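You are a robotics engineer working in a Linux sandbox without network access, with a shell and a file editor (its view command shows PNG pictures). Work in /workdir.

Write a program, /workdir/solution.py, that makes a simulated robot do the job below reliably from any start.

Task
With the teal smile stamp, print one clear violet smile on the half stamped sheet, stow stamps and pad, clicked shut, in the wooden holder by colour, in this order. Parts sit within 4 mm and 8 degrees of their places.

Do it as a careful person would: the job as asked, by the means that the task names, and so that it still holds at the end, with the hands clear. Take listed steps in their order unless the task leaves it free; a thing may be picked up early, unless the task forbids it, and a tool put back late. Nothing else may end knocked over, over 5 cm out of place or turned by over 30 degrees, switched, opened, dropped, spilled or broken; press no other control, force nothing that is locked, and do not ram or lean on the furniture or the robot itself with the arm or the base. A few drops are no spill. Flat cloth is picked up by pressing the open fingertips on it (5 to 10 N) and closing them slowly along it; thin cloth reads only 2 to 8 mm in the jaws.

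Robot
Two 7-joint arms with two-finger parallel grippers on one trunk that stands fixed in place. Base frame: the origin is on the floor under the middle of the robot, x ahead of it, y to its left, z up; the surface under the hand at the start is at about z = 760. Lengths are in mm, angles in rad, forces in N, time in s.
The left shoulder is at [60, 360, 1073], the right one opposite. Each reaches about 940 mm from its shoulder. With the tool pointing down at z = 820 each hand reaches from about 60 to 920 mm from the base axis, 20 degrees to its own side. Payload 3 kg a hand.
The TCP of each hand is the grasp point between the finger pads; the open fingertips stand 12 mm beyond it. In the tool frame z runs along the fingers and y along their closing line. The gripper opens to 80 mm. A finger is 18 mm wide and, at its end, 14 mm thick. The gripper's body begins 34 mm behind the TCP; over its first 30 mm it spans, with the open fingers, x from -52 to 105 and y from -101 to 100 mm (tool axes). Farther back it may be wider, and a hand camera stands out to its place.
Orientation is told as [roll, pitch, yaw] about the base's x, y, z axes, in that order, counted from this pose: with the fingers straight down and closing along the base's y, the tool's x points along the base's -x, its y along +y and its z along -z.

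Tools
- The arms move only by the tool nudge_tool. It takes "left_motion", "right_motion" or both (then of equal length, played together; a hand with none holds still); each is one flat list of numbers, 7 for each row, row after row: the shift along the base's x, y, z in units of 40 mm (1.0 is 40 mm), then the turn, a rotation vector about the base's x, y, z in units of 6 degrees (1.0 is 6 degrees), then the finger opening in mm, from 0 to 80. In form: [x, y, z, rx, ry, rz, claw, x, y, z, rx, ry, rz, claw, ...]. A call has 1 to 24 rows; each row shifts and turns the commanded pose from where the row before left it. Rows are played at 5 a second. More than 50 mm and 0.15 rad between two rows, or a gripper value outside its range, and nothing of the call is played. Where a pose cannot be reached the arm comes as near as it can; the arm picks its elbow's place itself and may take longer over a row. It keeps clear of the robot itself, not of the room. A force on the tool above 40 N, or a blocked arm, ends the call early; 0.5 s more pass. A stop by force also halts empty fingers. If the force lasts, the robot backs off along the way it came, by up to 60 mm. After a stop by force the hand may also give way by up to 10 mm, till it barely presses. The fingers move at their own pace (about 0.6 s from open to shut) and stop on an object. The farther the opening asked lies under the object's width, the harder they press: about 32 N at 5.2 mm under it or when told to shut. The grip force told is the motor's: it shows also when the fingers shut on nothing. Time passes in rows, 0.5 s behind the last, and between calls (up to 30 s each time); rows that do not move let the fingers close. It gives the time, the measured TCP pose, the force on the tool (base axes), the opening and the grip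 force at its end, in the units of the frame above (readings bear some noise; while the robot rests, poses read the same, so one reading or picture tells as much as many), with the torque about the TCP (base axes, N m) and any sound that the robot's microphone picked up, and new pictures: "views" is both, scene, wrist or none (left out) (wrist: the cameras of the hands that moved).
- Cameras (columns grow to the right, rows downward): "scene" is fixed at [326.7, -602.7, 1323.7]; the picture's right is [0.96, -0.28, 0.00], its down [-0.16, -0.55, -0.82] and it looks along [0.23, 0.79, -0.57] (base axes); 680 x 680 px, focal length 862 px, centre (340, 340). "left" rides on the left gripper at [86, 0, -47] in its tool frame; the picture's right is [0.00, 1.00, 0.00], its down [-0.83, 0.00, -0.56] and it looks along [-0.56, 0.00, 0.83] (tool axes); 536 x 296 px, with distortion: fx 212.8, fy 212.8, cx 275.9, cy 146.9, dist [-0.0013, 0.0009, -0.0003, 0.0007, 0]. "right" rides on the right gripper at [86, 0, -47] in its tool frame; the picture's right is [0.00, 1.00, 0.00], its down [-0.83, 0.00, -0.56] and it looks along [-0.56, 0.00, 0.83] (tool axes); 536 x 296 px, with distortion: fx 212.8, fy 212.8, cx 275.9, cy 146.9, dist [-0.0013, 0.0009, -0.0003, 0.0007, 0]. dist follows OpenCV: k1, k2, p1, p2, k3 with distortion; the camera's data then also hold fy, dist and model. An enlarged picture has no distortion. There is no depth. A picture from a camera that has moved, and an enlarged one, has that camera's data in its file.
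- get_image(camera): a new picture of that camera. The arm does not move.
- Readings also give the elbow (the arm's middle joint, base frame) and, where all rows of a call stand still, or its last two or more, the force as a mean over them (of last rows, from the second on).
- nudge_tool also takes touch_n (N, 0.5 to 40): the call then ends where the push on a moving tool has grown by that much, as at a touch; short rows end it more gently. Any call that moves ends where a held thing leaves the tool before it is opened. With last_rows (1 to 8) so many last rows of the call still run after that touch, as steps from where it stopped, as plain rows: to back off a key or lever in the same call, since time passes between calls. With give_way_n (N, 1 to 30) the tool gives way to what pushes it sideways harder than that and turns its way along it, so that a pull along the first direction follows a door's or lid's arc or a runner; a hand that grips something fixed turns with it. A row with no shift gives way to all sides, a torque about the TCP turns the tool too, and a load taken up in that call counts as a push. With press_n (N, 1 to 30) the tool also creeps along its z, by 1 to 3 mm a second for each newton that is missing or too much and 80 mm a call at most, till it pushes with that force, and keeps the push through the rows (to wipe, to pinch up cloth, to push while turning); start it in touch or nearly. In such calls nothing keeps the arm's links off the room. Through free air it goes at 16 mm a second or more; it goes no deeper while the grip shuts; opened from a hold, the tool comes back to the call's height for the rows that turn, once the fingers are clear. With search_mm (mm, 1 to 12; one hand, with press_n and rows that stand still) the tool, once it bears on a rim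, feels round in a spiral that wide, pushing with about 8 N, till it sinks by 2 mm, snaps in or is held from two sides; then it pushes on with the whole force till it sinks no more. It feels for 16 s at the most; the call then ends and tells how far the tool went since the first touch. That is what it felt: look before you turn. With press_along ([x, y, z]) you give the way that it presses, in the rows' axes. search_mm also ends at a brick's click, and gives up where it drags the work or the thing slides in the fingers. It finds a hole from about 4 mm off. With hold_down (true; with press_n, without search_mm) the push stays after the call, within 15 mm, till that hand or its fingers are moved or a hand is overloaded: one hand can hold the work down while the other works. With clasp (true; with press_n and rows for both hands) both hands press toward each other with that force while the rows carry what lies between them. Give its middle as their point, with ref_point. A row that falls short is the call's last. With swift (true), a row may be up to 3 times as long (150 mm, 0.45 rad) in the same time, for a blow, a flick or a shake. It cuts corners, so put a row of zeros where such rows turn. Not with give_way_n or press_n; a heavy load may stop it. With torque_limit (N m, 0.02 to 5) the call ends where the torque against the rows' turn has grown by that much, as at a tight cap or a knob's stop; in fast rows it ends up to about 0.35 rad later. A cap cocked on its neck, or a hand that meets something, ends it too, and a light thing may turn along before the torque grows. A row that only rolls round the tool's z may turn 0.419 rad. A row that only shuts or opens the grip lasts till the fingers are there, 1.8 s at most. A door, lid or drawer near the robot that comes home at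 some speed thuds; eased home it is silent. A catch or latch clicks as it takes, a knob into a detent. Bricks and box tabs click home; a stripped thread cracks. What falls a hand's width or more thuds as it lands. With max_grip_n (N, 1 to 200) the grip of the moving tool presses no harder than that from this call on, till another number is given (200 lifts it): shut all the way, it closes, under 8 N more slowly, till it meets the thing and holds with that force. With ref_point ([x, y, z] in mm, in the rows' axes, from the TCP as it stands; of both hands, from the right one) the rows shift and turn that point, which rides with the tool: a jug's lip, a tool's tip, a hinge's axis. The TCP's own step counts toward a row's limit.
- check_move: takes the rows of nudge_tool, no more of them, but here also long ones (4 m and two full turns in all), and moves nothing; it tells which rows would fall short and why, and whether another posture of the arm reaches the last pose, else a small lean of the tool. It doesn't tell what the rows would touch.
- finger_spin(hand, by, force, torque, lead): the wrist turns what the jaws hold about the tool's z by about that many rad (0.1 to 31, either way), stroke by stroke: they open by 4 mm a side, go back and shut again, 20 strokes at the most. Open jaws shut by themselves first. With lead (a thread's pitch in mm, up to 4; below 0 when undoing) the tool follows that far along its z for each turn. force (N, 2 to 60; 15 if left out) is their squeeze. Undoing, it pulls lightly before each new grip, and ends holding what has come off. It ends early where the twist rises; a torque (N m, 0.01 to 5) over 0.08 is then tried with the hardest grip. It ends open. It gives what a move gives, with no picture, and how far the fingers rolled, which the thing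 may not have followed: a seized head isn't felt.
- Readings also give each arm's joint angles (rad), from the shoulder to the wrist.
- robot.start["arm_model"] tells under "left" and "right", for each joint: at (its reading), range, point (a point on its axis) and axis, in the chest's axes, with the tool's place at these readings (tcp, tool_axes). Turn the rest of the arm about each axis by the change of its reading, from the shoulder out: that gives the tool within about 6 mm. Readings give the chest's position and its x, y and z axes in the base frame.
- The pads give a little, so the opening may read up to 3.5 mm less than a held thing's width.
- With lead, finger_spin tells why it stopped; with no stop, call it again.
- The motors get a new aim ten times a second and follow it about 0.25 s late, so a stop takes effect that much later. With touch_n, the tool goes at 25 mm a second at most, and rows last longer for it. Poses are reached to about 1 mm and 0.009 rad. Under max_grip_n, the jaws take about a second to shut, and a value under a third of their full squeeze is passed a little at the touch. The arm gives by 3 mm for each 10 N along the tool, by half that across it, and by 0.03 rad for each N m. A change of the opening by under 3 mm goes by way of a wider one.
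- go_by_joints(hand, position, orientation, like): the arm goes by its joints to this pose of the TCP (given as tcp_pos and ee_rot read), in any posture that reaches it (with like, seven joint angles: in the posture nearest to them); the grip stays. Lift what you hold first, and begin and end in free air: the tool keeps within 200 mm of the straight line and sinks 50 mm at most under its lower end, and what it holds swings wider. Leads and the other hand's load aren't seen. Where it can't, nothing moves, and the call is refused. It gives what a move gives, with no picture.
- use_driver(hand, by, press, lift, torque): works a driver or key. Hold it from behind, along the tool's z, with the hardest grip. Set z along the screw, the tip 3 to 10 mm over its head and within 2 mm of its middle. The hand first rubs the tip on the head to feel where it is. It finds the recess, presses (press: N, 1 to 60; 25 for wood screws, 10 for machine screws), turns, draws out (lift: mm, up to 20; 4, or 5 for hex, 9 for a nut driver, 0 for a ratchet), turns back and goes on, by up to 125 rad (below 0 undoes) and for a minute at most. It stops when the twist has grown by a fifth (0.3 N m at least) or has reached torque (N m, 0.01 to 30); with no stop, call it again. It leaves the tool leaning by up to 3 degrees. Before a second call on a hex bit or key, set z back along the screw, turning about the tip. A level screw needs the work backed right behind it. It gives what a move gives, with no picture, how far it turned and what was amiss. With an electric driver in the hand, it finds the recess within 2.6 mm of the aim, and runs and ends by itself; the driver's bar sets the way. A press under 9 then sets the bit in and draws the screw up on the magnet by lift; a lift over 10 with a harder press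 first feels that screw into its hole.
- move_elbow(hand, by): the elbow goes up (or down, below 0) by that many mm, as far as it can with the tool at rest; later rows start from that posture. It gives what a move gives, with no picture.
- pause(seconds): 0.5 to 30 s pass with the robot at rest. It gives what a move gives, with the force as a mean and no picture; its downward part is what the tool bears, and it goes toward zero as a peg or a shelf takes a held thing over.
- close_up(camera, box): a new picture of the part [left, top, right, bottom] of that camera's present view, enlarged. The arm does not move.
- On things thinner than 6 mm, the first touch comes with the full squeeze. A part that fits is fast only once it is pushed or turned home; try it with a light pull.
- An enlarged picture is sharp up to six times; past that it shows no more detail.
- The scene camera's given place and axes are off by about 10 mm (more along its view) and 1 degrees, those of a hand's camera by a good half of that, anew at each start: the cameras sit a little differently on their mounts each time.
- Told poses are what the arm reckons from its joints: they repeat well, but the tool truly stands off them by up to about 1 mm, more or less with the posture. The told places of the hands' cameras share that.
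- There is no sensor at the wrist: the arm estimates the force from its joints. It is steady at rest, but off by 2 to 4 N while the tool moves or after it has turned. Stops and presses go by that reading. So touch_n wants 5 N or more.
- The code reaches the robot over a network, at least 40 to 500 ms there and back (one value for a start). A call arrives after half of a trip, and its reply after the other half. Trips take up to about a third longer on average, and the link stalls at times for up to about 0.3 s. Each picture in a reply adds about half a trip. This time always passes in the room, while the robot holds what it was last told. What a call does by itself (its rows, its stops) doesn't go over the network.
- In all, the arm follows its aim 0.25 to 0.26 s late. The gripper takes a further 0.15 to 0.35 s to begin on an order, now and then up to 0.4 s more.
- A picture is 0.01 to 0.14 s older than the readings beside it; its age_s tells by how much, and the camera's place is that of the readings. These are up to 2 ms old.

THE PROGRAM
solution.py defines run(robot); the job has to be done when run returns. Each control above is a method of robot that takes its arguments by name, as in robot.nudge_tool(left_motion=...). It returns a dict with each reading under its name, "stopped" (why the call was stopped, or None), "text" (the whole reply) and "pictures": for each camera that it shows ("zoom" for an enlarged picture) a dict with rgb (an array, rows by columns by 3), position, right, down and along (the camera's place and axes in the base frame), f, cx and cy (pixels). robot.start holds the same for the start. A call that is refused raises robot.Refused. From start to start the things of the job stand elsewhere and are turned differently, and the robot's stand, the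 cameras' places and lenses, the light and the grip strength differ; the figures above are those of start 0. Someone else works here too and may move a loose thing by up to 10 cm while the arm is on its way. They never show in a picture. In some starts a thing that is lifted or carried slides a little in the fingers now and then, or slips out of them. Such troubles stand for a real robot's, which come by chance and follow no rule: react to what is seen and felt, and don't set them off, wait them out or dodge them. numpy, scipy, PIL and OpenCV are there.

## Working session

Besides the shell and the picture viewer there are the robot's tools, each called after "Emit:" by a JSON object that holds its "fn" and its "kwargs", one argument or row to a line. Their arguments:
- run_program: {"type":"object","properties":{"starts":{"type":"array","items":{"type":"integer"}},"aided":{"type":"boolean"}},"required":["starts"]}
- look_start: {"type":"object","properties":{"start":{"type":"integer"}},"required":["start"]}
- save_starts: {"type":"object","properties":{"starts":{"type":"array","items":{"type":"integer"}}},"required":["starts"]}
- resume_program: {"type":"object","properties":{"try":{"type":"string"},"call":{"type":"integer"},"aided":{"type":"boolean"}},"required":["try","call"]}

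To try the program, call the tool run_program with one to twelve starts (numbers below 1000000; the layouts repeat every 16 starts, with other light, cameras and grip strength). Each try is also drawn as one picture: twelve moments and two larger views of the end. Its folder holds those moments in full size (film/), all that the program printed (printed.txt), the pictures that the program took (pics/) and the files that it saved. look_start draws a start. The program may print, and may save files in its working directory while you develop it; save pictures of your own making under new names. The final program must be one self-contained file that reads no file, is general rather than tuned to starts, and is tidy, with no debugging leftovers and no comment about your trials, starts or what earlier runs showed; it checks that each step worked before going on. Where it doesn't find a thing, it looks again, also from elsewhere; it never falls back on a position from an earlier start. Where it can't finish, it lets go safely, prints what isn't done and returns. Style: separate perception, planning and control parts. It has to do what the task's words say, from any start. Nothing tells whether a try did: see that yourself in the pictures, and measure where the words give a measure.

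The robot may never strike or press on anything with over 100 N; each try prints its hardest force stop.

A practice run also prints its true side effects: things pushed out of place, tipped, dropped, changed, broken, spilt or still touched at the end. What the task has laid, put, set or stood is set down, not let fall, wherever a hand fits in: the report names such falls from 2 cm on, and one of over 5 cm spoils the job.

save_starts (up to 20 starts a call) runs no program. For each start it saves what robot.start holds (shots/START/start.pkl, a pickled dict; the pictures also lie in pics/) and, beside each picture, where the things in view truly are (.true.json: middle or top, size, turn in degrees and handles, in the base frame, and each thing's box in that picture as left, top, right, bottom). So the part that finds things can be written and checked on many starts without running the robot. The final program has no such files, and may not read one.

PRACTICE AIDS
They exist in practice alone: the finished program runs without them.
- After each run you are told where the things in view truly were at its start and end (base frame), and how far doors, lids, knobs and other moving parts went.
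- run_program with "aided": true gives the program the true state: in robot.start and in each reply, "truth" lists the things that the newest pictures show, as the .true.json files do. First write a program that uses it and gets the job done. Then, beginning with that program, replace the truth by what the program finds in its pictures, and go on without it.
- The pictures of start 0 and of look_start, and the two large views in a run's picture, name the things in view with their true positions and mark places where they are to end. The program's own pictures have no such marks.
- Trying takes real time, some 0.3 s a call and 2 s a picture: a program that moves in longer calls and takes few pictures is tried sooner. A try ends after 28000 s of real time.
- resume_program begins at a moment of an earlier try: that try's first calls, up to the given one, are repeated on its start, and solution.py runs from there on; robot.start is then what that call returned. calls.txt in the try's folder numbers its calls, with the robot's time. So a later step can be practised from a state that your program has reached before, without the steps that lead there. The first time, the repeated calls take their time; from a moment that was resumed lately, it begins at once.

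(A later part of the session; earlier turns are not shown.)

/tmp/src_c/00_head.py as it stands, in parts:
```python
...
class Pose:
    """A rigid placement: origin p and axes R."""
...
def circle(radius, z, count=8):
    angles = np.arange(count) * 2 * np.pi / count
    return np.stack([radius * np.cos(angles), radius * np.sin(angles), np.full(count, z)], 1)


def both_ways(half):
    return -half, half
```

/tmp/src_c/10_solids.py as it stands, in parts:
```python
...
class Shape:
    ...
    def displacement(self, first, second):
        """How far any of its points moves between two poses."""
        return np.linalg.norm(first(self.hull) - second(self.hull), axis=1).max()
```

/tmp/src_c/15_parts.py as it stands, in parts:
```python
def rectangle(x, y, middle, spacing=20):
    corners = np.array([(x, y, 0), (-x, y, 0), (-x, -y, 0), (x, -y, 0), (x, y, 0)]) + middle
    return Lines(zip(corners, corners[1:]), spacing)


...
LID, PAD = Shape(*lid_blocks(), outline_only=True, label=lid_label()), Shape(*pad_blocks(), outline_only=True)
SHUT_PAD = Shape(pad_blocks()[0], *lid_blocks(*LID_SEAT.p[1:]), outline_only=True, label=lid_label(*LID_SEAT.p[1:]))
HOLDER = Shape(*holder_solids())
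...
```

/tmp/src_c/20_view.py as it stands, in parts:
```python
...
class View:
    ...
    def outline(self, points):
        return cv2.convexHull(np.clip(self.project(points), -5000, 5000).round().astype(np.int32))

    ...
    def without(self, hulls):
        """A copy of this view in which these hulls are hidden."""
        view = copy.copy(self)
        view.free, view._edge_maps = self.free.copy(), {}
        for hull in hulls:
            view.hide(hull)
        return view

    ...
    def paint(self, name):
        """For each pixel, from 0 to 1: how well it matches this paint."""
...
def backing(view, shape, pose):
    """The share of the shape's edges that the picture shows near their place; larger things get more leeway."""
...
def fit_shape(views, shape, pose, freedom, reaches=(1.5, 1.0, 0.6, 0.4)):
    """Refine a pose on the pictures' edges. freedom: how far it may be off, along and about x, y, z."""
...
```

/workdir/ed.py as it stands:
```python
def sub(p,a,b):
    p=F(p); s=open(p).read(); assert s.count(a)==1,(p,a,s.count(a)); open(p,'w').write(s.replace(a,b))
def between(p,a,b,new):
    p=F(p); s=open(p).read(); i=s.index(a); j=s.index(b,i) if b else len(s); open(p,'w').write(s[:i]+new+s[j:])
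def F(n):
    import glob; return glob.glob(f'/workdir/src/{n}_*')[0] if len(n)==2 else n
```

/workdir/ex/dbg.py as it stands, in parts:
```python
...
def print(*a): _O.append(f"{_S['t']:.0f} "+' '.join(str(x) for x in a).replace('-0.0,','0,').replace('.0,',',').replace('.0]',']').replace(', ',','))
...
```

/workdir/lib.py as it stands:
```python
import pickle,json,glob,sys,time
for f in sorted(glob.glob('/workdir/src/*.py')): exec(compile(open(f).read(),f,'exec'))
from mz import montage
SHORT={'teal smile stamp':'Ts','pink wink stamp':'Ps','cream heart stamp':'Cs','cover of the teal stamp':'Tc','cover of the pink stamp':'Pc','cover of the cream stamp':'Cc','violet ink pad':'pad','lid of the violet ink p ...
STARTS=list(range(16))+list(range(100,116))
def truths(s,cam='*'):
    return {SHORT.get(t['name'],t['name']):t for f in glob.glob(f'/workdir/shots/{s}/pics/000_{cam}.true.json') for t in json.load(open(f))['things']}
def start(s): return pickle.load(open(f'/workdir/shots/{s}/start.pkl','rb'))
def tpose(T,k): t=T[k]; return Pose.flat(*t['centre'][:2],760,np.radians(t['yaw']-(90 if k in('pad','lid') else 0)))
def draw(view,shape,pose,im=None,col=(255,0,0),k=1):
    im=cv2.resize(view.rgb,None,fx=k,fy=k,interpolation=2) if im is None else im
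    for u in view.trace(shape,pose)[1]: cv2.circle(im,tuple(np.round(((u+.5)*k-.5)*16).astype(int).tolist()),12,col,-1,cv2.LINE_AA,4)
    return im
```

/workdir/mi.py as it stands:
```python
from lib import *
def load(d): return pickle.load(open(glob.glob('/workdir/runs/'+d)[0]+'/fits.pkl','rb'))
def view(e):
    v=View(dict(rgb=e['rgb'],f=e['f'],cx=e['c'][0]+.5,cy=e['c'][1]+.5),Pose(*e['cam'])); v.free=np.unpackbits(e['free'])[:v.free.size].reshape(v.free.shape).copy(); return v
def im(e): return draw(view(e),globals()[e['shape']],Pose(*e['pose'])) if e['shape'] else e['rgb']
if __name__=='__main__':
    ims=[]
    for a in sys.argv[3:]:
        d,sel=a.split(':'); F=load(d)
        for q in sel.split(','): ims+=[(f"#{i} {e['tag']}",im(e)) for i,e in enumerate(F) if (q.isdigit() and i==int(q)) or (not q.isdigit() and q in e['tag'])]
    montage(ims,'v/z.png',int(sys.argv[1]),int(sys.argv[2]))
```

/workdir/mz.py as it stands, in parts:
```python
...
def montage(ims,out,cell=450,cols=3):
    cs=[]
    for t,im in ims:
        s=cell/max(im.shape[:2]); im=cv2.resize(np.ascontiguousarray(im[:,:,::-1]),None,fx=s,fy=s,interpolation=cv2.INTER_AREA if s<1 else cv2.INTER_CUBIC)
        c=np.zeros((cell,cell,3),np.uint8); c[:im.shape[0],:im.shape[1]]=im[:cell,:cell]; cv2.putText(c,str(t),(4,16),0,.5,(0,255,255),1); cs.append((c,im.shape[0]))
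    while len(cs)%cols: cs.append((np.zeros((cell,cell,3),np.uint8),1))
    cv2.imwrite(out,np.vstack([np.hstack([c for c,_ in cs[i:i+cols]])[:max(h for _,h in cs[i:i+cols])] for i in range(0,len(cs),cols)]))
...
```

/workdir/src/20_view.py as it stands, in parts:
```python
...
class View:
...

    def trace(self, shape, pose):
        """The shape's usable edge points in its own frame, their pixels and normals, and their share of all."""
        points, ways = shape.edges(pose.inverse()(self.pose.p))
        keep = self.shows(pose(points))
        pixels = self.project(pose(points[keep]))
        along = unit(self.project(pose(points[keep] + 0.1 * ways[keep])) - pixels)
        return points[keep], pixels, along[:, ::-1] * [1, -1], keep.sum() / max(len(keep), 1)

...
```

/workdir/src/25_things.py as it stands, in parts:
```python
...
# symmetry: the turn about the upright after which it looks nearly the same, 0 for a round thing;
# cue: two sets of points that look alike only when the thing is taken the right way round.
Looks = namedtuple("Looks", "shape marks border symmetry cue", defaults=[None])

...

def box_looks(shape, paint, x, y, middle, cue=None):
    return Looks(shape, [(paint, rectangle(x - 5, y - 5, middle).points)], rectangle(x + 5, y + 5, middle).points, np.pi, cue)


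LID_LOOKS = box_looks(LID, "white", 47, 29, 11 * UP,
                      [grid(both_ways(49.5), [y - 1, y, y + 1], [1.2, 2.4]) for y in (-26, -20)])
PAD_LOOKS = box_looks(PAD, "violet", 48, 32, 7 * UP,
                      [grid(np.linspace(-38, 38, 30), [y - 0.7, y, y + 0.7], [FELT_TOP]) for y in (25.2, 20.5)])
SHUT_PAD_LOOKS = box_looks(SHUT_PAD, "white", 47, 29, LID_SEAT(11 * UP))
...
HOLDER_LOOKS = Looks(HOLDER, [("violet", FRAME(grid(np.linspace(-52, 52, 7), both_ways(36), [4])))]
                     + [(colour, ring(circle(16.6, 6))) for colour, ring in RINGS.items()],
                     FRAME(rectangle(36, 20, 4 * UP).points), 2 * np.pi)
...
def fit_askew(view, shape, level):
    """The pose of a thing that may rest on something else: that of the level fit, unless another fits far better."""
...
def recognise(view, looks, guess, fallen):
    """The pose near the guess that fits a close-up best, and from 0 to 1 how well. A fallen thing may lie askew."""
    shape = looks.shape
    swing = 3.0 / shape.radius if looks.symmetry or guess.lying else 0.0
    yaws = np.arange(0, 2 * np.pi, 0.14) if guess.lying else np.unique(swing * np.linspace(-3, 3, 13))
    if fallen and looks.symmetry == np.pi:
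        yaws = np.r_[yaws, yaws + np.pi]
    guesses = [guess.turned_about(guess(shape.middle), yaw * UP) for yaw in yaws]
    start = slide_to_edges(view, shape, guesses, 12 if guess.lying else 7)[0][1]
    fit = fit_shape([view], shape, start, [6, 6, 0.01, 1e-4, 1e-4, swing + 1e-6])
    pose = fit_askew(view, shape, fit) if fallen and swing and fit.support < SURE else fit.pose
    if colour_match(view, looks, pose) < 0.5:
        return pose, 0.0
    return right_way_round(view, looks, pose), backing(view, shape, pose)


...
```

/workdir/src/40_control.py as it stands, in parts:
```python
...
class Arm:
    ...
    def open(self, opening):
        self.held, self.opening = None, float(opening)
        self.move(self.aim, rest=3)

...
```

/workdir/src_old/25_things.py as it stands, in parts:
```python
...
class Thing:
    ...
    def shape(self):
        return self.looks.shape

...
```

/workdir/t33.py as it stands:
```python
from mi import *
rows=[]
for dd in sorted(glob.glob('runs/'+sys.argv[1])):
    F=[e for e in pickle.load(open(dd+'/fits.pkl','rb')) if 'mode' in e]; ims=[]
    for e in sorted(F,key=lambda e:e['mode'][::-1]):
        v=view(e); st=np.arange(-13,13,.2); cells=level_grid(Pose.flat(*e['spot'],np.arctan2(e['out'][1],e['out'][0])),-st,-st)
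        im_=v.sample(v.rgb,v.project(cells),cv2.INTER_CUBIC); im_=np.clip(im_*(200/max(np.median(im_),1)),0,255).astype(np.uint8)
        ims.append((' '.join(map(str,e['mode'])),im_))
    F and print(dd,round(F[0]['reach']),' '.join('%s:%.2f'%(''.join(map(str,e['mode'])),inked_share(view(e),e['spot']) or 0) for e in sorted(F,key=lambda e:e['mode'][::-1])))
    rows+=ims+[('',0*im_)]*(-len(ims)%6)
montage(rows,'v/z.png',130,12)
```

Emit:
{"fn": "run_program", "kwargs": {
  "starts": [11,0,1,2,208,209,210,211],
  "aided": true
}}

```text
start 11: the program ran to its end; ended at 460 s after 382 calls; force stops 0; side effects: teal stamp is still touched; picture: runs/050_start11/film.png
truly, at the start (base frame, mm): teal smile stamp middle [751.0, -72.0, 780.0], turned 130.0 degrees; half stamped sheet middle [673.0, -341.0, 760.0], its own corners [[513.0, -255.0, 760.0], [539.0, -464.0, 760.0], [834.0, -427.0, 760.0], [808.0, -219.0, 761.0]], 100% lying open; wooden stamp holder middle [781.0, 81.0, 774.0], turned 90.0 degrees; violet ink pad middle [571.0, -167.0, 766.0], turned -136.0 degrees; cover of the teal stamp middle [586.0, -60.0, 763.0], turned -38.0 degrees; cover of the pink stamp middle [550.0, 147.0, 763.0], turned 96.0 degrees; cover of the cream stamp middle [585.0, 19.0, 763.0], turned -99.0 degrees; lid of the violet ink pad middle [745.0, -166.0, 766.0], turned 70.0 degrees; pink wink stamp middle [665.0, -85.0, 780.0], turned 13.0 degrees; cream heart stamp middle [875.0, -75.0, 780.0], turned -78.0 degrees
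truly, at the end (base frame, mm): teal smile stamp middle [573.0, -286.0, 841.0], turned 87.0 degrees; half stamped sheet middle [673.0, -341.0, 760.0], its own corners [[513.0, -255.0, 760.0], [539.0, -464.0, 760.0], [834.0, -427.0, 760.0], [808.0, -219.0, 761.0]], 100% lying open; wooden stamp holder middle [781.0, 81.0, 774.0], turned 90.0 degrees; violet ink pad middle [568.0, -168.0, 766.0], turned -136.0 degrees; cover of the teal stamp middle [586.0, -60.0, 763.0], turned -38.0 degrees; cover of the pink stamp middle [550.0, 147.0, 763.0], turned 96.0 degrees; cover of the cream stamp middle [585.0, 19.0, 763.0], turned -99.0 degrees; lid of the violet ink pad middle [745.0, -166.0, 766.0], turned 70.0 degrees; pink wink stamp middle [665.0, -85.0, 780.0], turned 13.0 degrees; cream heart stamp middle [875.0, -75.0, 780.0], turned -78.0 degrees
51 SLID #22 False ([-1.3,0,3.4],[0,0,0]) | 255 SLID #65 False ([-0.2,0.2,3.2],[0,0,-0]) | 460 cpu 38

start 0: the program ran to its end; ended at 348 s after 327 calls; force stops 0; side effects: teal stamp is still touched; picture: runs/050_start0/film.png
truly, at the start (base frame, mm): teal smile stamp middle [705.0, 24.0, 780.0], turned -113.0 degrees; half stamped sheet middle [623.0, -241.0, 760.0], its own corners [[463.0, -155.0, 760.0], [489.0, -364.0, 760.0], [784.0, -327.0, 760.0], [758.0, -119.0, 761.0]], 100% lying open; wooden stamp holder middle [682.0, 191.0, 774.0], turned -112.0 degrees; violet ink pad middle [518.0, -92.0, 766.0], turned 100.0 degrees; cover of the teal stamp middle [518.0, 15.0, 763.0], turned 7.0 degrees; cover of the pink stamp middle [505.0, 193.0, 763.0], turned 86.0 degrees; cover of the cream stamp middle [545.0, 95.0, 763.0], turned 87.0 degrees; lid of the violet ink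 pad middle [692.0, -47.0, 766.0], turned -102.0 degrees; pink wink stamp middle [603.0, 53.0, 780.0], turned 87.0 degrees; cream heart stamp middle [776.0, 46.0, 780.0], turned -21.0 degrees
truly, at the end (base frame, mm): teal smile stamp middle [528.0, -185.0, 840.0], turned -154.0 degrees; half stamped sheet middle [623.0, -241.0, 760.0], its own corners [[463.0, -155.0, 760.0], [489.0, -364.0, 760.0], [784.0, -327.0, 760.0], [758.0, -119.0, 761.0]], 100% lying open; wooden stamp holder middle [682.0, 191.0, 774.0], turned -112.0 degrees; violet ink pad middle [516.0, -93.0, 766.0], turned 100.0 degrees; cover of the teal stamp middle [518.0, 15.0, 763.0], turned 7.0 degrees; cover of the pink stamp middle [505.0, 193.0, 763.0], turned 86.0 degrees; cover of the cream stamp middle [545.0, 95.0, 763.0], turned 87.0 degrees; lid of the violet ink pad middle [692.0, -47.0, 766.0], turned -102.0 degrees; pink wink stamp middle [603.0, 53.0, 780.0], turned 87.0 degrees; cream heart stamp middle [776.0, 46.0, 780.0], turned -21.0 degrees
156 the teal stamp slipped out of the fingers | 198 the teal stamp slid in the fingers | 203 SLID #56 True ([0.6,0,12.3],[0,0,-0]) | 203 aside teal stamp [598.4,-23.9,760] [0,0,-36] | 348 cpu 24

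start 1: the program ran to its end; ended at 426 s after 369 calls; force stops 0; side effects: teal stamp is still touched; picture: runs/050_start1/film.png
truly, at the start (base frame, mm): teal smile stamp middle [789.0, -122.0, 780.0], turned -82.0 degrees; half stamped sheet middle [723.0, -391.0, 760.0], its own corners [[563.0, -305.0, 760.0], [589.0, -514.0, 760.0], [884.0, -477.0, 760.0], [858.0, -269.0, 761.0]], 100% lying open; wooden stamp holder middle [762.0, 31.0, 774.0], turned -88.0 degrees; violet ink pad middle [658.0, -233.0, 766.0], turned -78.0 degrees; cover of the teal stamp middle [657.0, -111.0, 763.0], turned -172.0 degrees; cover of the pink stamp middle [630.0, -20.0, 763.0], turned 22.0 degrees; cover of the cream stamp middle [596.0, -127.0, 763.0], turned 77.0 degrees; lid of the violet ink pad middle [798.0, -207.0, 766.0], turned -108.0 degrees; pink wink stamp middle [705.0, -128.0, 780.0], turned 40.0 degrees; cream heart stamp middle [889.0, -113.0, 780.0], turned 9.0 degrees
truly, at the end (base frame, mm): teal smile stamp middle [628.0, -350.0, 841.0], turned -129.0 degrees; half stamped sheet middle [723.0, -391.0, 760.0], its own corners [[563.0, -305.0, 760.0], [589.0, -514.0, 760.0], [884.0, -477.0, 760.0], [858.0, -269.0, 761.0]], 100% lying open; wooden stamp holder middle [762.0, 31.0, 774.0], turned -88.0 degrees; violet ink pad middle [659.0, -233.0, 766.0], turned -78.0 degrees; cover of the teal stamp middle [657.0, -111.0, 763.0], turned -172.0 degrees; cover of the pink stamp middle [630.0, -20.0, 763.0], turned 22.0 degrees; cover of the cream stamp middle [596.0, -127.0, 763.0], turned 77.0 degrees; lid of the violet ink pad middle [798.0, -207.0, 766.0], turned -108.0 degrees; pink wink stamp middle [705.0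, -128.0, 780.0], turned 40.0 degrees; cream heart stamp middle [889.0, -113.0, 780.0], turned 9.0 degrees
165 SLID #44 False ([0,0.1,-1.5],[0,0,0]) | 426 cpu 26

start 2: the program ran to its end; ended at 423 s after 372 calls; force stops 0; side effects: teal stamp is still touched; picture: runs/050_start2/film.png
truly, at the start (base frame, mm): teal smile stamp middle [741.0, 19.0, 780.0], turned -98.0 degrees; half stamped sheet middle [673.0, -241.0, 760.0], its own corners [[513.0, -155.0, 760.0], [539.0, -364.0, 760.0], [834.0, -327.0, 760.0], [808.0, -119.0, 761.0]], 100% lying open; wooden stamp holder middle [685.0, 187.0, 774.0], turned -92.0 degrees; violet ink pad middle [645.0, -65.0, 766.0], turned -15.0 degrees; cover of the teal stamp middle [623.0, 36.0, 763.0], turned 74.0 degrees; cover of the pink stamp middle [572.0, 256.0, 763.0], turned 98.0 degrees; cover of the cream stamp middle [558.0, 96.0, 763.0], turned -116.0 degrees; lid of the violet ink pad middle [798.0, -73.0, 766.0], turned -83.0 degrees; pink wink stamp middle [685.0, 38.0, 780.0], turned 44.0 degrees; cream heart stamp middle [874.0, 192.0, 780.0], turned 7.0 degrees
truly, at the end (base frame, mm): teal smile stamp middle [580.0, -199.0, 839.0], turned -108.0 degrees; half stamped sheet middle [664.0, -230.0, 760.0], its own corners [[510.0, -133.0, 760.0], [522.0, -343.0, 760.0], [819.0, -326.0, 760.0], [806.0, -116.0, 761.0]], 100% lying open; wooden stamp holder middle [685.0, 187.0, 774.0], turned -92.0 degrees; violet ink pad middle [644.0, -65.0, 766.0], turned -15.0 degrees; cover of the teal stamp middle [623.0, 36.0, 763.0], turned 74.0 degrees; cover of the pink stamp middle [572.0, 256.0, 763.0], turned 98.0 degrees; cover of the cream stamp middle [558.0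, 96.0, 763.0], turned -116.0 degrees; lid of the violet ink pad middle [798.0, -73.0, 766.0], turned -83.0 degrees; pink wink stamp middle [685.0, 38.0, 780.0], turned 44.0 degrees; cream heart stamp middle [874.0, 192.0, 780.0], turned 7.0 degrees
101 SLID #31 False ([-2,0.1,0.5],[0,1,-0]) | 314 SLID #77 True ([0.1,0,3.3],[0,1,-0]) | 422 cpu 23

start 208: the program ran to its end; ended at 452 s after 370 calls; force stops 0; side effects: teal stamp is still touched; picture: runs/050_start208/film.png
truly, at the start (base frame, mm): teal smile stamp middle [705.0, 24.0, 780.0], turned -113.0 degrees; half stamped sheet middle [623.0, -241.0, 760.0], its own corners [[463.0, -155.0, 760.0], [489.0, -364.0, 760.0], [784.0, -327.0, 760.0], [758.0, -119.0, 761.0]], 100% lying open; wooden stamp holder middle [682.0, 190.0, 774.0], turned -112.0 degrees; violet ink pad middle [518.0, -93.0, 766.0], turned 100.0 degrees; cover of the teal stamp middle [518.0, 15.0, 763.0], turned 7.0 degrees; cover of the pink stamp middle [505.0, 193.0, 763.0], turned 86.0 degrees; cover of the cream stamp middle [545.0, 95.0, 763.0], turned 87.0 degrees; lid of the violet ink pad middle [692.0, -47.0, 766.0], turned -102.0 degrees; pink wink stamp middle [603.0, 53.0, 780.0], turned 87.0 degrees; cream heart stamp middle [776.0, 46.0, 780.0], turned -21.0 degrees
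truly, at the end (base frame, mm): teal smile stamp middle [529.0, -199.0, 840.0], turned -135.0 degrees; half stamped sheet middle [623.0, -241.0, 760.0], its own corners [[463.0, -155.0, 760.0], [489.0, -364.0, 760.0], [784.0, -327.0, 760.0], [758.0, -119.0, 761.0]], 100% lying open; wooden stamp holder middle [682.0, 190.0, 774.0], turned -112.0 degrees; violet ink pad middle [517.0, -92.0, 766.0], turned 100.0 degrees; cover of the teal stamp middle [518.0, 15.0, 763.0], turned 7.0 degrees; cover of the pink stamp middle [505.0, 193.0, 763.0], turned 86.0 degrees; cover of the cream stamp middle [545.0, 95.0, 763.0], turned 87.0 degrees; lid of the violet ink pad middle [692.0, -47.0, 766.0], turned -102.0 degrees; pink wink stamp middle [603.0, 53.0, 780.0], turned 87.0 degrees; cream heart stamp middle [776.0, 46.0, 780.0], turned -21.0 degrees
452 cpu 25

start 209: the program ran to its end; ended at 421 s after 371 calls; force stops 0; side effects: teal stamp is still touched; picture: runs/050_start209/film.png
truly, at the start (base frame, mm): teal smile stamp middle [789.0, -122.0, 780.0], turned -82.0 degrees; half stamped sheet middle [723.0, -391.0, 760.0], its own corners [[563.0, -305.0, 760.0], [589.0, -514.0, 760.0], [884.0, -477.0, 760.0], [858.0, -269.0, 761.0]], 100% lying open; wooden stamp holder middle [762.0, 31.0, 774.0], turned -88.0 degrees; violet ink pad middle [658.0, -233.0, 766.0], turned -78.0 degrees; cover of the teal stamp middle [657.0, -111.0, 763.0], turned -172.0 degrees; cover of the pink stamp middle [630.0, -20.0, 763.0], turned 22.0 degrees; cover of the cream stamp middle [596.0, -127.0, 763.0], turned 77.0 degrees; lid of the violet ink pad middle [798.0, -207.0, 766.0], turned -108.0 degrees; pink wink stamp middle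 [705.0, -129.0, 780.0], turned 40.0 degrees; cream heart stamp middle [889.0, -114.0, 780.0], turned 9.0 degrees
truly, at the end (base frame, mm): teal smile stamp middle [626.0, -339.0, 841.0], turned -117.0 degrees; half stamped sheet middle [723.0, -391.0, 760.0], its own corners [[563.0, -305.0, 760.0], [589.0, -514.0, 760.0], [884.0, -477.0, 760.0], [858.0, -269.0, 761.0]], 100% lying open; wooden stamp holder middle [762.0, 31.0, 774.0], turned -88.0 degrees; violet ink pad middle [656.0, -233.0, 766.0], turned -78.0 degrees; cover of the teal stamp middle [657.0, -111.0, 763.0], turned -172.0 degrees; cover of the pink stamp middle [630.0, -20.0, 763.0], turned 22.0 degrees; cover of the cream stamp middle [596.0, -127.0, 763.0], turned 77.0 degrees; lid of the violet ink pad middle [798.0, -207.0, 766.0], turned -108.0 degrees; pink wink stamp middle [705.0, -129.0, 780.0], turned 40.0 degrees; cream heart stamp middle [889.0, -114.0, 780.0], turned 9.0 degrees
231 SLID #60 False ([-0.6,0,-1.1],[0,-2,0]) | 421 cpu 22

start 210: the program ran to its end; ended at 437 s after 377 calls; force stops 0; side effects: teal stamp is still touched; picture: runs/050_start210/film.png
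truly, at the start (base frame, mm): teal smile stamp middle [741.0, 19.0, 780.0], turned -98.0 degrees; half stamped sheet middle [673.0, -241.0, 760.0], its own corners [[513.0, -155.0, 760.0], [539.0, -364.0, 760.0], [834.0, -327.0, 760.0], [808.0, -119.0, 761.0]], 100% lying open; wooden stamp holder middle [685.0, 187.0, 774.0], turned -92.0 degrees; violet ink pad middle [645.0, -65.0, 766.0], turned -15.0 degrees; cover of the teal stamp middle [623.0, 36.0, 763.0], turned 74.0 degrees; cover of the pink stamp middle [572.0, 256.0, 763.0], turned 98.0 degrees; cover of the cream stamp middle [558.0, 96.0, 763.0], turned -116.0 degrees; lid of the violet ink pad middle [798.0, -73.0, 766.0], turned -83.0 degrees; pink wink stamp middle [685.0, 38.0, 780.0], turned 44.0 degrees; cream heart stamp middle [874.0, 192.0, 780.0], turned 7.0 degrees
truly, at the end (base frame, mm): teal smile stamp middle [575.0, -195.0, 840.0], turned -108.0 degrees; half stamped sheet middle [673.0, -241.0, 760.0], its own corners [[513.0, -155.0, 760.0], [539.0, -364.0, 760.0], [834.0, -327.0, 760.0], [808.0, -119.0, 761.0]], 100% lying open; wooden stamp holder middle [685.0, 187.0, 774.0], turned -92.0 degrees; violet ink pad middle [644.0, -66.0, 766.0], turned -15.0 degrees; cover of the teal stamp middle [623.0, 36.0, 763.0], turned 74.0 degrees; cover of the pink stamp middle [572.0, 256.0, 763.0], turned 98.0 degrees; cover of the cream stamp middle [558.0, 96.0, 763.0], turned -116.0 degrees; lid of the violet ink pad middle [798.0, -73.0, 766.0], turned -83.0 degrees; pink wink stamp middle [685.0, 38.0, 780.0], turned 44.0 degrees; cream heart stamp middle [874.0, 192.0, 780.0], turned 7.0 degrees
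437 cpu 25

start 211: the program ran to its end; ended at 481 s after 377 calls; force stops 0; side effects: teal stamp is still touched; picture: runs/050_start211/film.png
truly, at the start (base frame, mm): teal smile stamp middle [805.0, -163.0, 780.0], turned -71.0 degrees; half stamped sheet middle [673.0, -441.0, 760.0], its own corners [[513.0, -355.0, 760.0], [539.0, -564.0, 760.0], [834.0, -527.0, 760.0], [808.0, -319.0, 761.0]], 100% lying open; wooden stamp holder middle [736.0, 10.0, 774.0], turned -144.0 degrees; violet ink pad middle [636.0, -260.0, 766.0], turned -93.0 degrees; cover of the teal stamp middle [576.0, -155.0, 763.0], turned -36.0 degrees; cover of the pink stamp middle [553.0, 55.0, 763.0], turned -162.0 degrees; cover of the cream stamp middle [597.0, -83.0, 763.0], turned -71.0 degrees; lid of the violet ink pad middle [809.0, -253.0, 766.0], turned -95.0 degrees; pink wink stamp middle [647.0, -172.0, 780.0], turned 13.0 degrees; cream heart stamp middle [893.0, -95.0, 780.0], turned 53.0 degrees
truly, at the end (base frame, mm): teal smile stamp middle [577.0, -400.0, 841.0], turned -81.0 degrees; half stamped sheet middle [673.0, -441.0, 760.0], its own corners [[513.0, -355.0, 760.0], [539.0, -564.0, 760.0], [834.0, -527.0, 760.0], [808.0, -319.0, 761.0]], 100% lying open; wooden stamp holder middle [736.0, 10.0, 774.0], turned -144.0 degrees; violet ink pad middle [637.0, -260.0, 766.0], turned -93.0 degrees; cover of the teal stamp middle [576.0, -155.0, 763.0], turned -36.0 degrees; cover of the pink stamp middle [553.0, 55.0, 763.0], turned -162.0 degrees; cover of the cream stamp middle [597.0, -83.0, 763.0], turned -71.0 degrees; lid of the violet ink pad middle [809.0, -253.0, 766.0], turned -95.0 degrees; pink wink stamp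 middle [647.0, -172.0, 780.0], turned 13.0 degrees; cream heart stamp middle [893.0, -95.0, 780.0], turned 53.0 degrees
480 cpu 25
```

```bash
cd /workdir; python3 t33.py '050_*' | sed 's/149//g'; grep -h "  at \|moved" runs/050_*/out.txt | cut -d' ' -f2- | paste - - | sed 's/  */ /g; s/, 14,9//' | sort -t"'" -k2,2 | cut -c1-110
```

```text
runs/050_start0 451 corner:0.52 corner:0.56 flat:0.39 flat:0.39
runs/050_start1 557 corner:0.54 corner:0.59 corner:0.55 flat:0.38 flat:0.38 flat:0.39
runs/050_start11 502 corner:0.56 corner:0.51 corner:0.54 flat:0.38 flat:0.38 flat:0.38
runs/050_start2 499 corner:0.48 corner:0.38 corner:0.92 flat:0.39 flat:0.40 flat:0.39
runs/050_start208 450 corner:0.51 corner:0.58 corner:0.54 flat:0.39 flat:0.37 flat:0.39
runs/050_start209 558 corner:0.51 corner:0.49 corner:0.50 flat:0.37 flat:0.36 flat:0.37
runs/050_start210 503 corner:0.48 corner:0.39 corner:0.49 flat:0.38 flat:0.37 flat:0.39
runs/050_start211 525 corner:0.51 corner:0.38 corner:0.50 flat:0.38 flat:0.38 flat:0.38
 at [ 0. -0.1 -0.6] [0.1 0.5 0. ] [-1. -1. 6.8]	 moved ('corner',14,9) [0. 0. 0.]
 at [ 0. -0.5 -0.3] [-0.4 0.4 -0. ] [-1. 0. 10.5]	 moved ('corner',14,9) [0. 0. 0.]
 at [ 0.1 -0.1 -0.8] [-0.1 -0.1 -0. ] [-0.3 -0.7 9.8]	 moved ('corner',14,9) [0. 0. 0.]
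 at [ 0.1 0. -0.4] [-0.1 0.4 0.1] [-0.3 0.7 8.5]	 moved ('corner',14,9) [0. 0. 0.]
 at [ 0.1 0. -0.5] [-0.2 -0.1 -0. ] [-1.2 1.3 8.6]	 moved ('corner',14,9) [0. 0. 0.]
 at [ 0.3 0. -0.4] [-0.3 0.3 -0. ] [ 0. -0.2 6.8]	 moved ('corner',14,9) [0. 0. 0.]
 at [-0.1 -0.1 -0.5] [-0.1 -0.3 -0. ] [-0.7 -2. 6.3]	 moved ('corner',14,9) [0. 0. 0.]
 at [-0.1 0. -0.6] [ 0.1 0.3 -0.1] [-1.6 -0.9 8.3]	 moved ('corner',14,9) [-6.2 17.8 0. ]
 at [-0.1 0.2 -0.2] [-0.1 -0.1 -0.2] [-1. -1.1 9.6]	 moved ('corner',14,9) [0. 0. 0.]
 at [-0.1 0.5 -0.5] [0.3 0.2 0. ] [-0.7 -1.6 8.1]	 moved ('corner',14,9) [0. 0. 0.]
 at [-0.2 -0.3 -0.4] [-0.1 -0.3 -0.1] [-0.4 -0.5 8.8]	 moved ('corner',14,9) [0. 0. 0.]
 at [-0.2 -0.4 0. ] [-0.2 -0.2 -0. ] [-0.2 1.5 8.9]	 moved ('corner',14,9) [0. 0. 0.]
 at [-0.2 0.5 0.1] [0. 0.4 0.1] [ 0.1 -1.7 6.1]	 moved ('corner',14,9) [0. 0. 0.]
 at [-0.2 0.8 -0.5] [0.3 0.3 0.5] [-1.3 -1.2 7.5]	 moved ('corner',14,9) [0. 0. 0.]
 at [-0.3 -0.6 -0.8] [-0.1 -0.3 -0. ] [ 0.1 -1.5 7.3]	 moved ('corner',14,9) [0. 0. 0.]
 at [-0.4 0.1 -0.7] [0.3 0.1 0. ] [-1. -0.6 5.8]	 moved ('corner',14,9) [0. 0. 0.]
 at [-0.5 -0.6 -0.7] [0.2 0.3 0. ] [0.9 1.1 3.5]	 moved ('corner',14,9) [0. 0. 0.]
 at [-0.5 0.4 -0.7] [-0.2 -0.1 -0. ] [ 1.4 -1.6 6.1]	 moved ('corner',14,9) [0. 0. 0.]
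 at [-0.6 -0.3 -0.1] [ 0.1 0. -0. ] [-2.2 0.2 10.1]	 moved ('corner',14,9) [0. 0. 0.]
 at [-0.6 -0.3 -0.4] [0.3 0.2 0. ] [ 0.6 -1. 6.3]	 moved ('corner',14,9) [0. 0. 0.]
 at [-0.6 0. -0.9] [-0.1 -0. 0.4] [ 1.3 -2.3 4.6]	 moved ('corner',14,9) [0. 0. 0.]
 at [-0.7 0.1 0. ] [-0.4 0.3 -0.1] [ 2.4 -1.9 6.1]	 moved ('corner',14,9) [0. 0. 0.]
 at [-0.9 -0.5 -0.5] [0.2 0. 0. ] [0.1 0.6 4.9]	 moved ('corner',14,9) [0. 0. 0.]
 at [ 0. -0.4 -0.4] [-0.2 0.1 0. ] [-1.3 2. 2. ]	 moved ('flat',14,9) [0. 0. 0.]
 at [ 0. 0.2 -0.3] [-0. -0.2 0. ] [-0.7 2. 8.4]	 moved ('flat',14,9) [0. 0. 0.]
 at [ 0.1 -0.6 0. ] [0.4 0.4 0. ] [-0.4 -0.4 9.3]	 moved ('flat',14,9) [0. 0. 0.]
 at [ 0.4 -0.2 0.2] [-0.2 0.3 -0. ] [-1.5 1.7 8.4]	 moved ('flat',14,9) [0. 0. 0.]
 at [ 0.4 0.2 -0.3] [-0.1 -0.3 0.1] [ 0.1 -1.4 8.1]	 moved ('flat',14,9) [0. 0. 0.]
 at [-0.1 -0.1 -0.4] [-0. -0.2 0.1] [0. 1.6 5.8]	 moved ('flat',14,9) [0. 0. 0.]
 at [-0.1 -0.1 0.1] [ 0. -0.3 0. ] [ 2.3 -0.1 8.2]	 moved ('flat',14,9) [0. 0. 0.]
 at [-0.1 -0.3 0.1] [ 0. -0.2 0. ] [ 0.3 -1.3 6.9]	 moved ('flat',14,9) [0. 0. 0.]
 at [-0.1 -0.4 -0. ] [-0. -0.4 -0.1] [-1.8 0.3 9.5]	 moved ('flat',14,9) [0. 0. 0.]
 at [-0.1 0. -0. ] [ 0.1 -0.3 -0.1] [ 1.4 -2. 8.1]	 moved ('flat',14,9) [0. 0. 0.]
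 at [-0.2 0.1 -0.4] [-0. -0.2 -0. ] [ 1.4 -1.5 7.6]	 moved ('flat',14,9) [0. 0. 0.]
 at [-0.2 0.6 0.4] [-0.2 0. 0. ] [ 0.8 -0.8 9.1]	 moved ('flat',14,9) [0. 0. 0.]
 at [-0.3 0.3 -0.4] [-0.1 0.3 -0. ] [-0.4 1. 7.8]	 moved ('flat',14,9) [0. 0. 0.]
 at [-0.4 -0.8 -0.2] [ 0.4 0.1 -0. ] [0.7 0. 8.7]	 moved ('flat',14,9) [0. 0. 0.]
 at [-0.4 0.1 -0.4] [-0. -0.3 0.1] [-2. 1.2 8.2]	 moved ('flat',14,9) [0. 0. 0.]
 at [-0.5 -0.2 0.5] [ 0. -0.2 0. ] [1.2 0.2 6.1]	 moved ('flat',14,9) [0. 0. 0.]
 at [-0.5 0.2 -0.1] [ 0.1 -0.3 -0. ] [ 0.5 0.5 13.1]	 moved ('flat',14,9) [0. 0. 0.]
 at [-0.6 0.1 0.1] [ 0.1 -0.3 0. ] [1.5 0.7 7.6]	 moved ('flat',14,9) [0. 0. 0.]
 at [-0.6 0.4 -0.3] [-0.1 -0.2 -0. ] [-0.1 1.5 4.5]	 moved ('flat',14,9) [0. 0. 0.]
 at [-0.7 -0.2 -0.5] [-0.1 0.3 -0. ] [-1.3 0.7 8.1]	 moved ('flat',14,9) [0. 0. 0.]
 at [-0.7 0.3 0.5] [ 0.1 -0.3 0. ] [2.9 0.3 8.5]	 moved ('flat',14,9) [0. 0. 0.]
 at [0.4 0.2 0.2] [-0.2 0.1 -0. ] [0.9 0.3 9.3]	 moved ('flat',14,9) [0. 0. 0.]
 at [0.8 0.5 0.6] [-0.1 -0.2 -0. ] [-1.1 -1. 8.9]	 moved ('flat',14,9) [0. 0. 0.]
```

View /workdir/v/z.png

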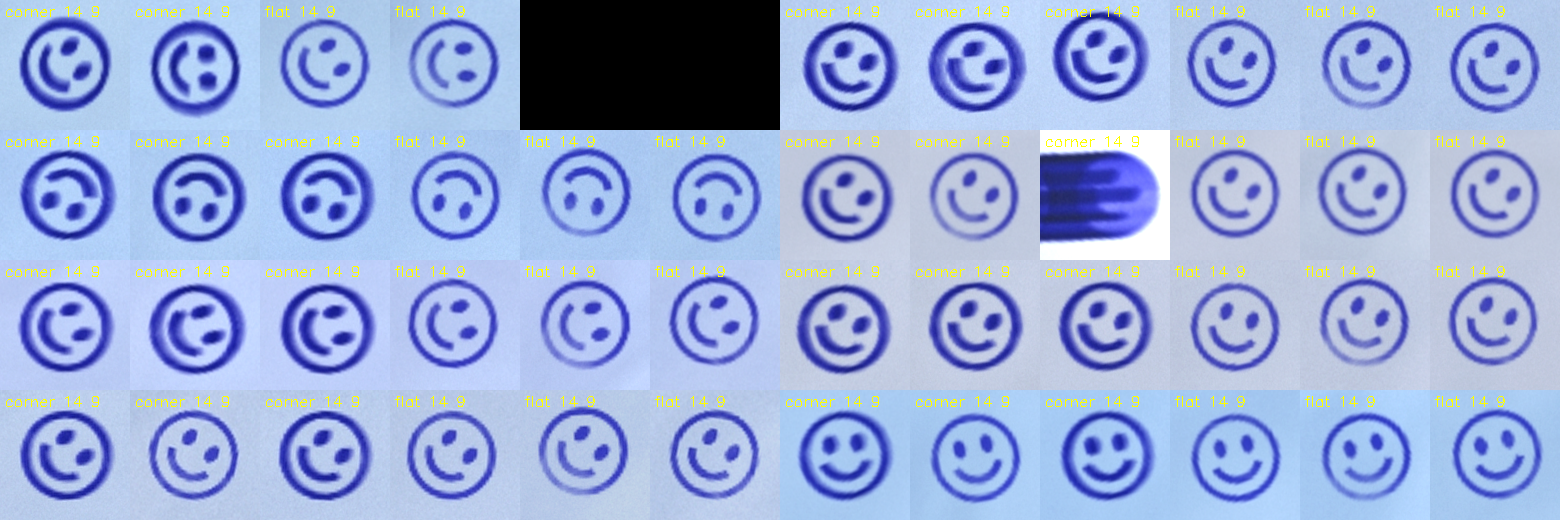

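```bash
cd /workdir; cat > /tmp/e5.py <<'EOF'
from ed import *
sub('25','''    fit = fit_shape([view], shape, start, [6, 6, 0.01, 1e-4, 1e-4, swing + 1e-6])
    pose = fit_askew(''','''    starts = [start] + [start @ Pose(shift) for shift in circle(3, 0, 4) if looks.symmetry]
    fits = [fit_shape([view], shape, start, [6, 6, 0.01, 1e-4, 1e-4, swing + 1e-6]) for start in starts]
    fit = max(fits, key=lambda fit: fit.support)
    pose = fit_askew(''')
EOF
PYTHONPATH=. python3 /tmp/e5.py; cat > t34.py <<'EOF'
from mi import *
LK=dict(PAD=PAD_LOOKS,LID=LID_LOOKS,SHUT_PAD=SHUT_PAD_LOOKS,HOLDER=HOLDER_LOOKS); n=0; t0=time.time()
for d in sorted(glob.glob('runs/04[126]_*')):
    for i,e in enumerate(pickle.load(open(d+'/fits.pkl','rb'))):
        if e['shape'] in LK and 'guess' in e and 'NO' not in e['tag']:
            v=view(e); old=Pose(*e['pose']); L=LK[e['shape']]; p,sc=recognise(v,L,Pose(*e['guess']),False); n+=1
            if L.shape.displacement(old,p)>.5: print(d[5:],i,e['tag'],np.round(old.p[:2],1),np.round(p.p[:2],1),'%.2f %.2f'%(backing(v,L.shape,old),sc),e['truth'].get(e['name'],{}).get('centre'))
print(n,time.time()-t0)
EOF
python3 t34.py; grep -h -A3 "see pad" runs/04[126]_*/out.txt | grep -B1 -A2 "w 5[89]" | cut -c1-120 | sed 's/  */ /g' | paste - - - - - | cut -c1-250 | tail -20
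```

```text
042_start3 76 314 pad [ 635.8 -260. ] [ 633.2 -260.1] 0.99 0.90 [636.0, -260.0, 766.0]
042_start4 72 270 lid [ 819.5 -261.7] [ 820.4 -261.6] 0.99 0.85 [820.0, -262.0, 766.0]
042_start4 88 323 lid [ 611.5 -255.4] [ 608.6 -256.6] 0.53 0.66 [619.0, -250.0, 774.0]
042_start4 89 323 lid [ 618.  -249.9] [ 611.8 -255.8] 0.98 0.46 [619.0, -250.0, 774.0]
042_start4 105 348 lid [ 616.3 -250.8] [ 606.6 -256.1] 0.94 0.69 [619.0, -250.0, 774.0]
042_start4 120 373 pad [ 605.7 -252.3] [ 604.5 -253.1] 0.98 0.96 [607.0, -251.0, 766.0]
042_start4 134 444 pad [ 606.6 -252. ] [ 604.8 -253.1] 0.90 0.86 [607.0, -252.0, 766.0]
046_start209 84 319 lid [ 798.1 -208.2] [ 797.6 -208. ] 0.99 0.96 None
046_start209 91 365 pad [ 657.5 -235. ] [ 658.4 -234.7] 0.99 0.93 None
046_start212 3 8 pad [ 610.6 -251.7] [ 607.8 -253.4] 1.00 0.88 None
046_start213 74 322 pad [614.8 -73.7] [612.5 -77. ] 0.92 0.85 None
046_start214 3 9 pad [581.5 -59.8] [578.5 -59.8] 1.00 0.88 None
046_start214 18 36 pad [583.7 -56.5] [581.  -56.4] 1.00 0.85 None
046_start214 72 339 pad [579.1 -56.6] [581.9 -56.8] 0.91 0.90 None
046_start214 82 403 pad [580.5 -59.1] [578. -59.] 0.99 0.97 None
046_start215 3 12 pad [ 607.9 -152.4] [ 610.2 -152.6] 1.00 0.88 None
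253 94.61332678794861
294 #72 see pad [657.7,-232.9,760] [0,0,-167.4] d 1.4 sc 1.00 col 1.00 ([658,-233,766],-78,0)	306 touch [0.1,0.2,0.5] w 58.8 ([658,-235,771],-78,0)	308 heard snap	308 press 8 [657.6,-235.2,783.6] ([658,-235,770],-78,0)	--
329 #89 see pad [553.9,94.4,760] [0,0,172.1] d 0.8 sc 1.00 col 1.00 ([553,96,766],-98,0)	341 touch [0.5,-0.4,2] w 58.8 ([554,93,773],-98,2)	343 heard snap	344 press 8 [553.4,91.8,781.6] ([553,93,770],-98,1)	--
404 #91 see pad [571.9,-166.6,760] [0,0,134] d 0.2 sc 1.00 col 0.78 ([571,-167,766],-136,0)	415 touch [1.1,0.2,1.5] w 58.6 ([571,-169,772],-137,2)	418 press 8 [571.1,-167.8,785.7] ([571,-169,771],-137,1)	420 heard snap	--
340 heard snap	342 touch [0.6,-0.3,2.8] w 58.5 ([619,-59,773],-60,1)	344 press 8 [617.3,-58.2,783.7] ([618,-58,770],-60,0)	--	--
352 #80 see pad [645.1,-64.1,760] [0,0,-105.2] d 0.6 sc 1.00 col 0.96 ([645,-65,766],-15,0)	364 touch [0.5,-0.1,1] w 58.9 ([648,-66,771],-15,1)	366 heard snap	367 press 8 [647.3,-65,785.1] ([647,-66,770],-15,0)	--
314 #76 see pad [635.8,-260,760] [0,0,177] d 1.1 sc 0.99 col 1.00 ([636,-260,766],-93,0)	326 touch [0.5,0,0.9] w 58.8 ([636,-262,771],-93,0)	328 heard snap	329 press 8 [636.1,-262.7,781.6] ([635,-263,770],-93,0)	--
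383 #124 see pad [605.4,-252.7,760] [0,0,-148.5] d 0.4 sc 0.93 col 1.00 ([607,-251,766],-58,0)	396 touch [0.5,0.1,1.1] w 58.4 ([612,-252,772],-58,3)	399 press 8 [603.2,-257.4,788.2] ([612,-252,772],-58,3)	402 press 15 [603.3,-257.3,788] ([612,-252,77
444 #134 see pad [606.6,-252,760] [0,0,-148.4] d 1.4 sc 0.90 col 1.00 ([607,-252,766],-58,0)	455 touch [0.4,-0.2,0.8] w 58.4 ([609,-254,771],-59,0)	456 heard snap	457 press 8 [608.2,-254.3,784.3] ([609,-254,770],-59,0)	--
316 heard snap	317 touch [-0.2,0,0.2] w 58.7 ([612,-76,771],-123,0)	320 press 8 [611.1,-76.9,783.5] ([611,-76,770],-123,0)	--	--
331 #79 see pad [607.6,-149.9,760] [0,0,175.1] d 1.1 sc 0.98 col 1.00 ([607,-150,766],-95,0)	345 touch [0.7,0,3] w 58.9 ([608,-152,773],-95,1)	347 heard snap	348 press 8 [606.3,-153.1,783.5] ([606,-153,770],-95,0)	--
312 #72 see pad [518.4,-92.7,760] [0,0,9.7] d 0.8 sc 0.98 col 1.00 	324 touch [0,-0.2,-1.1] w 58.8 	330 heard snap	331 press 8 [517.9,-90.3,783.2] 	--
333 #88 see pad [657.3,-234,760] [0,0,-167.3] d 0.3 sc 1.00 col 1.00 	344 touch [0.6,-0.7,-1.2] w 58.6 	351 heard snap	352 press 8 [656.3,-237.8,782.3] 	--
331 #81 see pad [644.9,-66.3,760] [0,0,-105] d 1.4 sc 0.99 col 1.00 	341 touch [0,0.5,-0.4] w 58.5 	348 heard snap	349 press 8 [646.9,-66.5,782.9] 	--
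332 #77 see pad [633,-260.5,760] [0,0,176.4] d 3.0 sc 0.86 col 1.00 	344 touch [0.7,0,-0.1] w 58.5 	351 heard snap	352 press 8 [632.7,-263,782.4] 	--
293 #77 see pad [607.5,-251.7,760] [0,0,-149.1] d 0.9 sc 1.00 col 1.00 	303 touch [0.4,0.1,-0.5] w 58.6 	310 heard snap	311 press 8 [608.6,-253.2,782.7] 	--
322 #74 see pad [614.8,-73.7,760] [0,0,147.3] d 1.2 sc 0.92 col 1.00 	333 touch [0.1,0.4,-1.3] w 58.6 	340 heard snap	341 press 8 [613.2,-75.6,782.6] 	--
339 #72 see pad [579.1,-56.6,760] [0,0,178.5] d 4.6 sc 0.91 col 1.00 	350 touch [0.4,0.8,0.2] w 58.7 	357 press 8 [579.1,-58,782.8] 	360 press 15 [578.9,-58.3,782.5] 	--
403 #82 see pad [580.5,-59.1,760] [0,0,178.4] d 2.8 sc 0.99 col 1.00 	413 touch [0.3,0,0.6] w 58.7 	420 heard snap	421 press 8 [579.8,-61.8,782.4] 	
```

```bash
cd /workdir; cat > /tmp/e5.py <<'EOF'
from ed import *
sub('25','''    starts = [start] + [start @ Pose(shift) for shift in circle(3, 0, 4) if looks.symmetry]
    fits = [fit_shape([view], shape, start, [6, 6, 0.01, 1e-4, 1e-4, swing + 1e-6]) for start in starts]
    fit = max(fits, key=lambda fit: fit.support)
''','''    freedom = [6, 6, 0.01, 1e-4, 1e-4, swing + 1e-6]
    if looks.plain:
        start = fit_shape([view.silhouette(looks.marks[0][0])], shape, start, freedom, (5, 3, 1.5)).pose
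    fit = fit_shape([view], shape, start, freedom)
''')
sub('25','''# cue: two sets of points that look alike only when the thing is taken the right way round.
Looks = namedtuple("Looks", "shape marks border symmetry cue", defaults=[None])''','''# cue: two sets of points that look alike only when the thing is taken the right way round;
# plain: whether the first paint alone gives its outline.
Looks = namedtuple("Looks", "shape marks border symmetry cue plain", defaults=[None, False])''')
sub('25','''def box_looks(shape, paint, x, y, middle, cue=None):
    return Looks(shape, [(paint, rectangle(x - 5, y - 5, middle).points)], rectangle(x + 5, y + 5, middle).points, np.pi, cue)
''','''def box_looks(shape, paint, x, y, middle, cue=None, plain=False):
    inner, outer = (rectangle(x + margin, y + margin, middle).points for margin in both_ways(5))
    return Looks(shape, [(paint, inner)], outer, np.pi, cue, plain)
''')
sub('25','for y in (25.2, 20.5)])','for y in (25.2, 20.5)], True)')
sub('20','''    def trace(self, shape, pose):''','''    def silhouette(self, paint):
        """A copy of this view that shows only where this paint is."""
        view = self.without([])
        view.tones = cv2.GaussianBlur(np.dstack([self.paint(paint)] * 3), (0, 0), 1.5)
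        return view

    def trace(self, shape, pose):''')
EOF
PYTHONPATH=. python3 /tmp/e5.py; sed -i 's/LK=dict(PAD=PAD_LOOKS,.*HOLDER_LOOKS)/LK=dict(PAD=PAD_LOOKS)/; s/runs\/04\[126\]_\*/runs\/0[45][01269]_*/' t34.py; python3 t34.py
```

```text
042_start14 78 329 pad [616.5 -56.7] [614.4 -57.9] 1.00 0.96 [617.0, -58.0, 766.0]
042_start4 124 383 pad [ 605.4 -252.7] [ 606.5 -252. ] 0.93 0.93 [607.0, -251.0, 766.0]
046_start211 77 332 pad [ 633.  -260.5] [ 635.8 -260.7] 0.86 0.79 None
046_start212 21 40 pad [ 608.3 -251.6] [ 605.7 -253.2] 0.96 0.87 None
046_start213 18 47 pad [615.4 -74.7] [616.9 -75.7] 0.98 0.83 None
046_start213 74 322 pad [614.8 -73.7] [613.6 -72.9] 0.92 0.99 None
046_start214 18 36 pad [583.7 -56.5] [581.  -56.4] 1.00 0.85 None
046_start214 72 339 pad [579.1 -56.6] [580.8 -56.7] 0.91 0.99 None
046_start214 82 403 pad [580.5 -59.1] [579.  -59.1] 0.99 0.90 None
118 16.017974138259888
```

```bash
cd /workdir; cat > t35.py <<'EOF'
from mi import *
ims=[]
for d,i in (('042_start14',78),('046_start212',21),('046_start214',18),('046_start211',77)):
    e=load(d)[i]; v=view(e); s=v.silhouette('violet'); old=Pose(*e['pose']); f=fit_shape([s],PAD,old,[6,6,.01,1e-4,1e-4,.05],(5,3,1.5)); print(old.p,f)
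    ims+=[(d,draw(v,PAD,old)),('',draw(v,PAD,f.pose,(s.tones*200).astype(np.uint8)))]
montage(ims,'v/z.png',400,4)
EOF
python3 t35.py
```

```text
[616.46497133 -56.67990521 760.00007081] Fit(pose=<lib.Pose object at 0x7fda532786d0>, support=np.float64(0.5878787878787879), seen=np.float64(0.8505154639175257))
[ 608.34556454 -251.57159335  760.00122064] Fit(pose=<lib.Pose object at 0x7fda53233770>, support=np.float64(0.5660377358490566), seen=np.float64(1.0))
[583.67172615 -56.47216069 760.00113514] Fit(pose=<lib.Pose object at 0x7fda53233fb0>, support=np.float64(0.7055214723926381), seen=np.float64(1.0))
[ 632.97846019 -260.52150216  760.00020877] Fit(pose=<lib.Pose object at 0x7fda53232ff0>, support=np.float64(0.7264150943396226), seen=np.float64(0.848))
```

View /workdir/v/z.png

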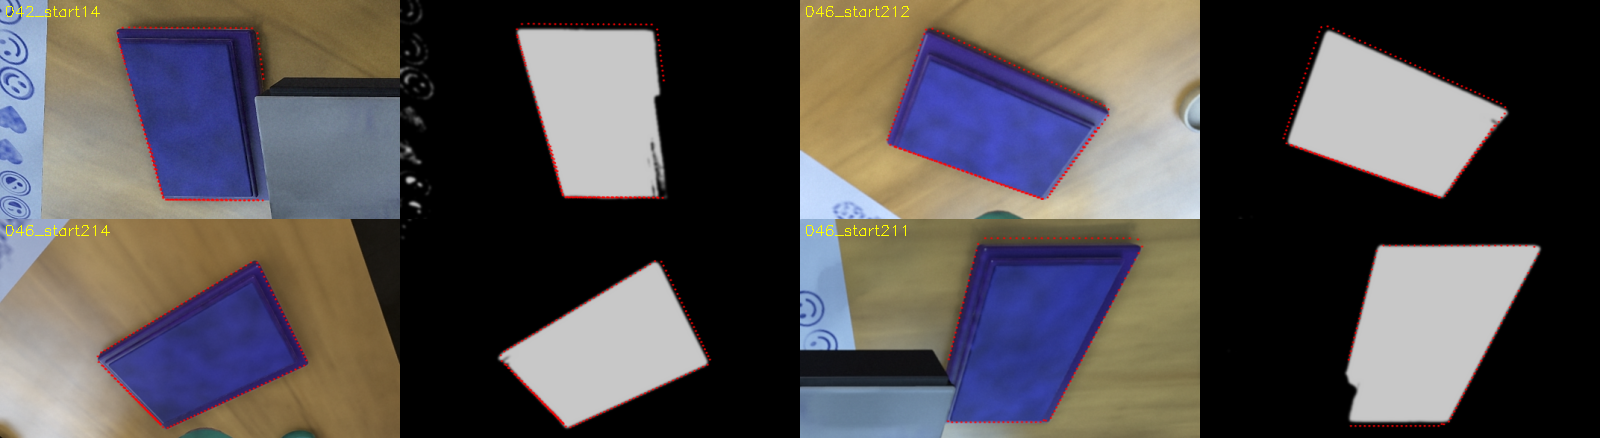

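```bash
cd /workdir; python3 mi.py 400 4 046_start214:73,83 046_start211:78 046_start213:75 046_start208:73 042_start14:79 042_start11:92 046_start210:82
```

```text
(no output)
```

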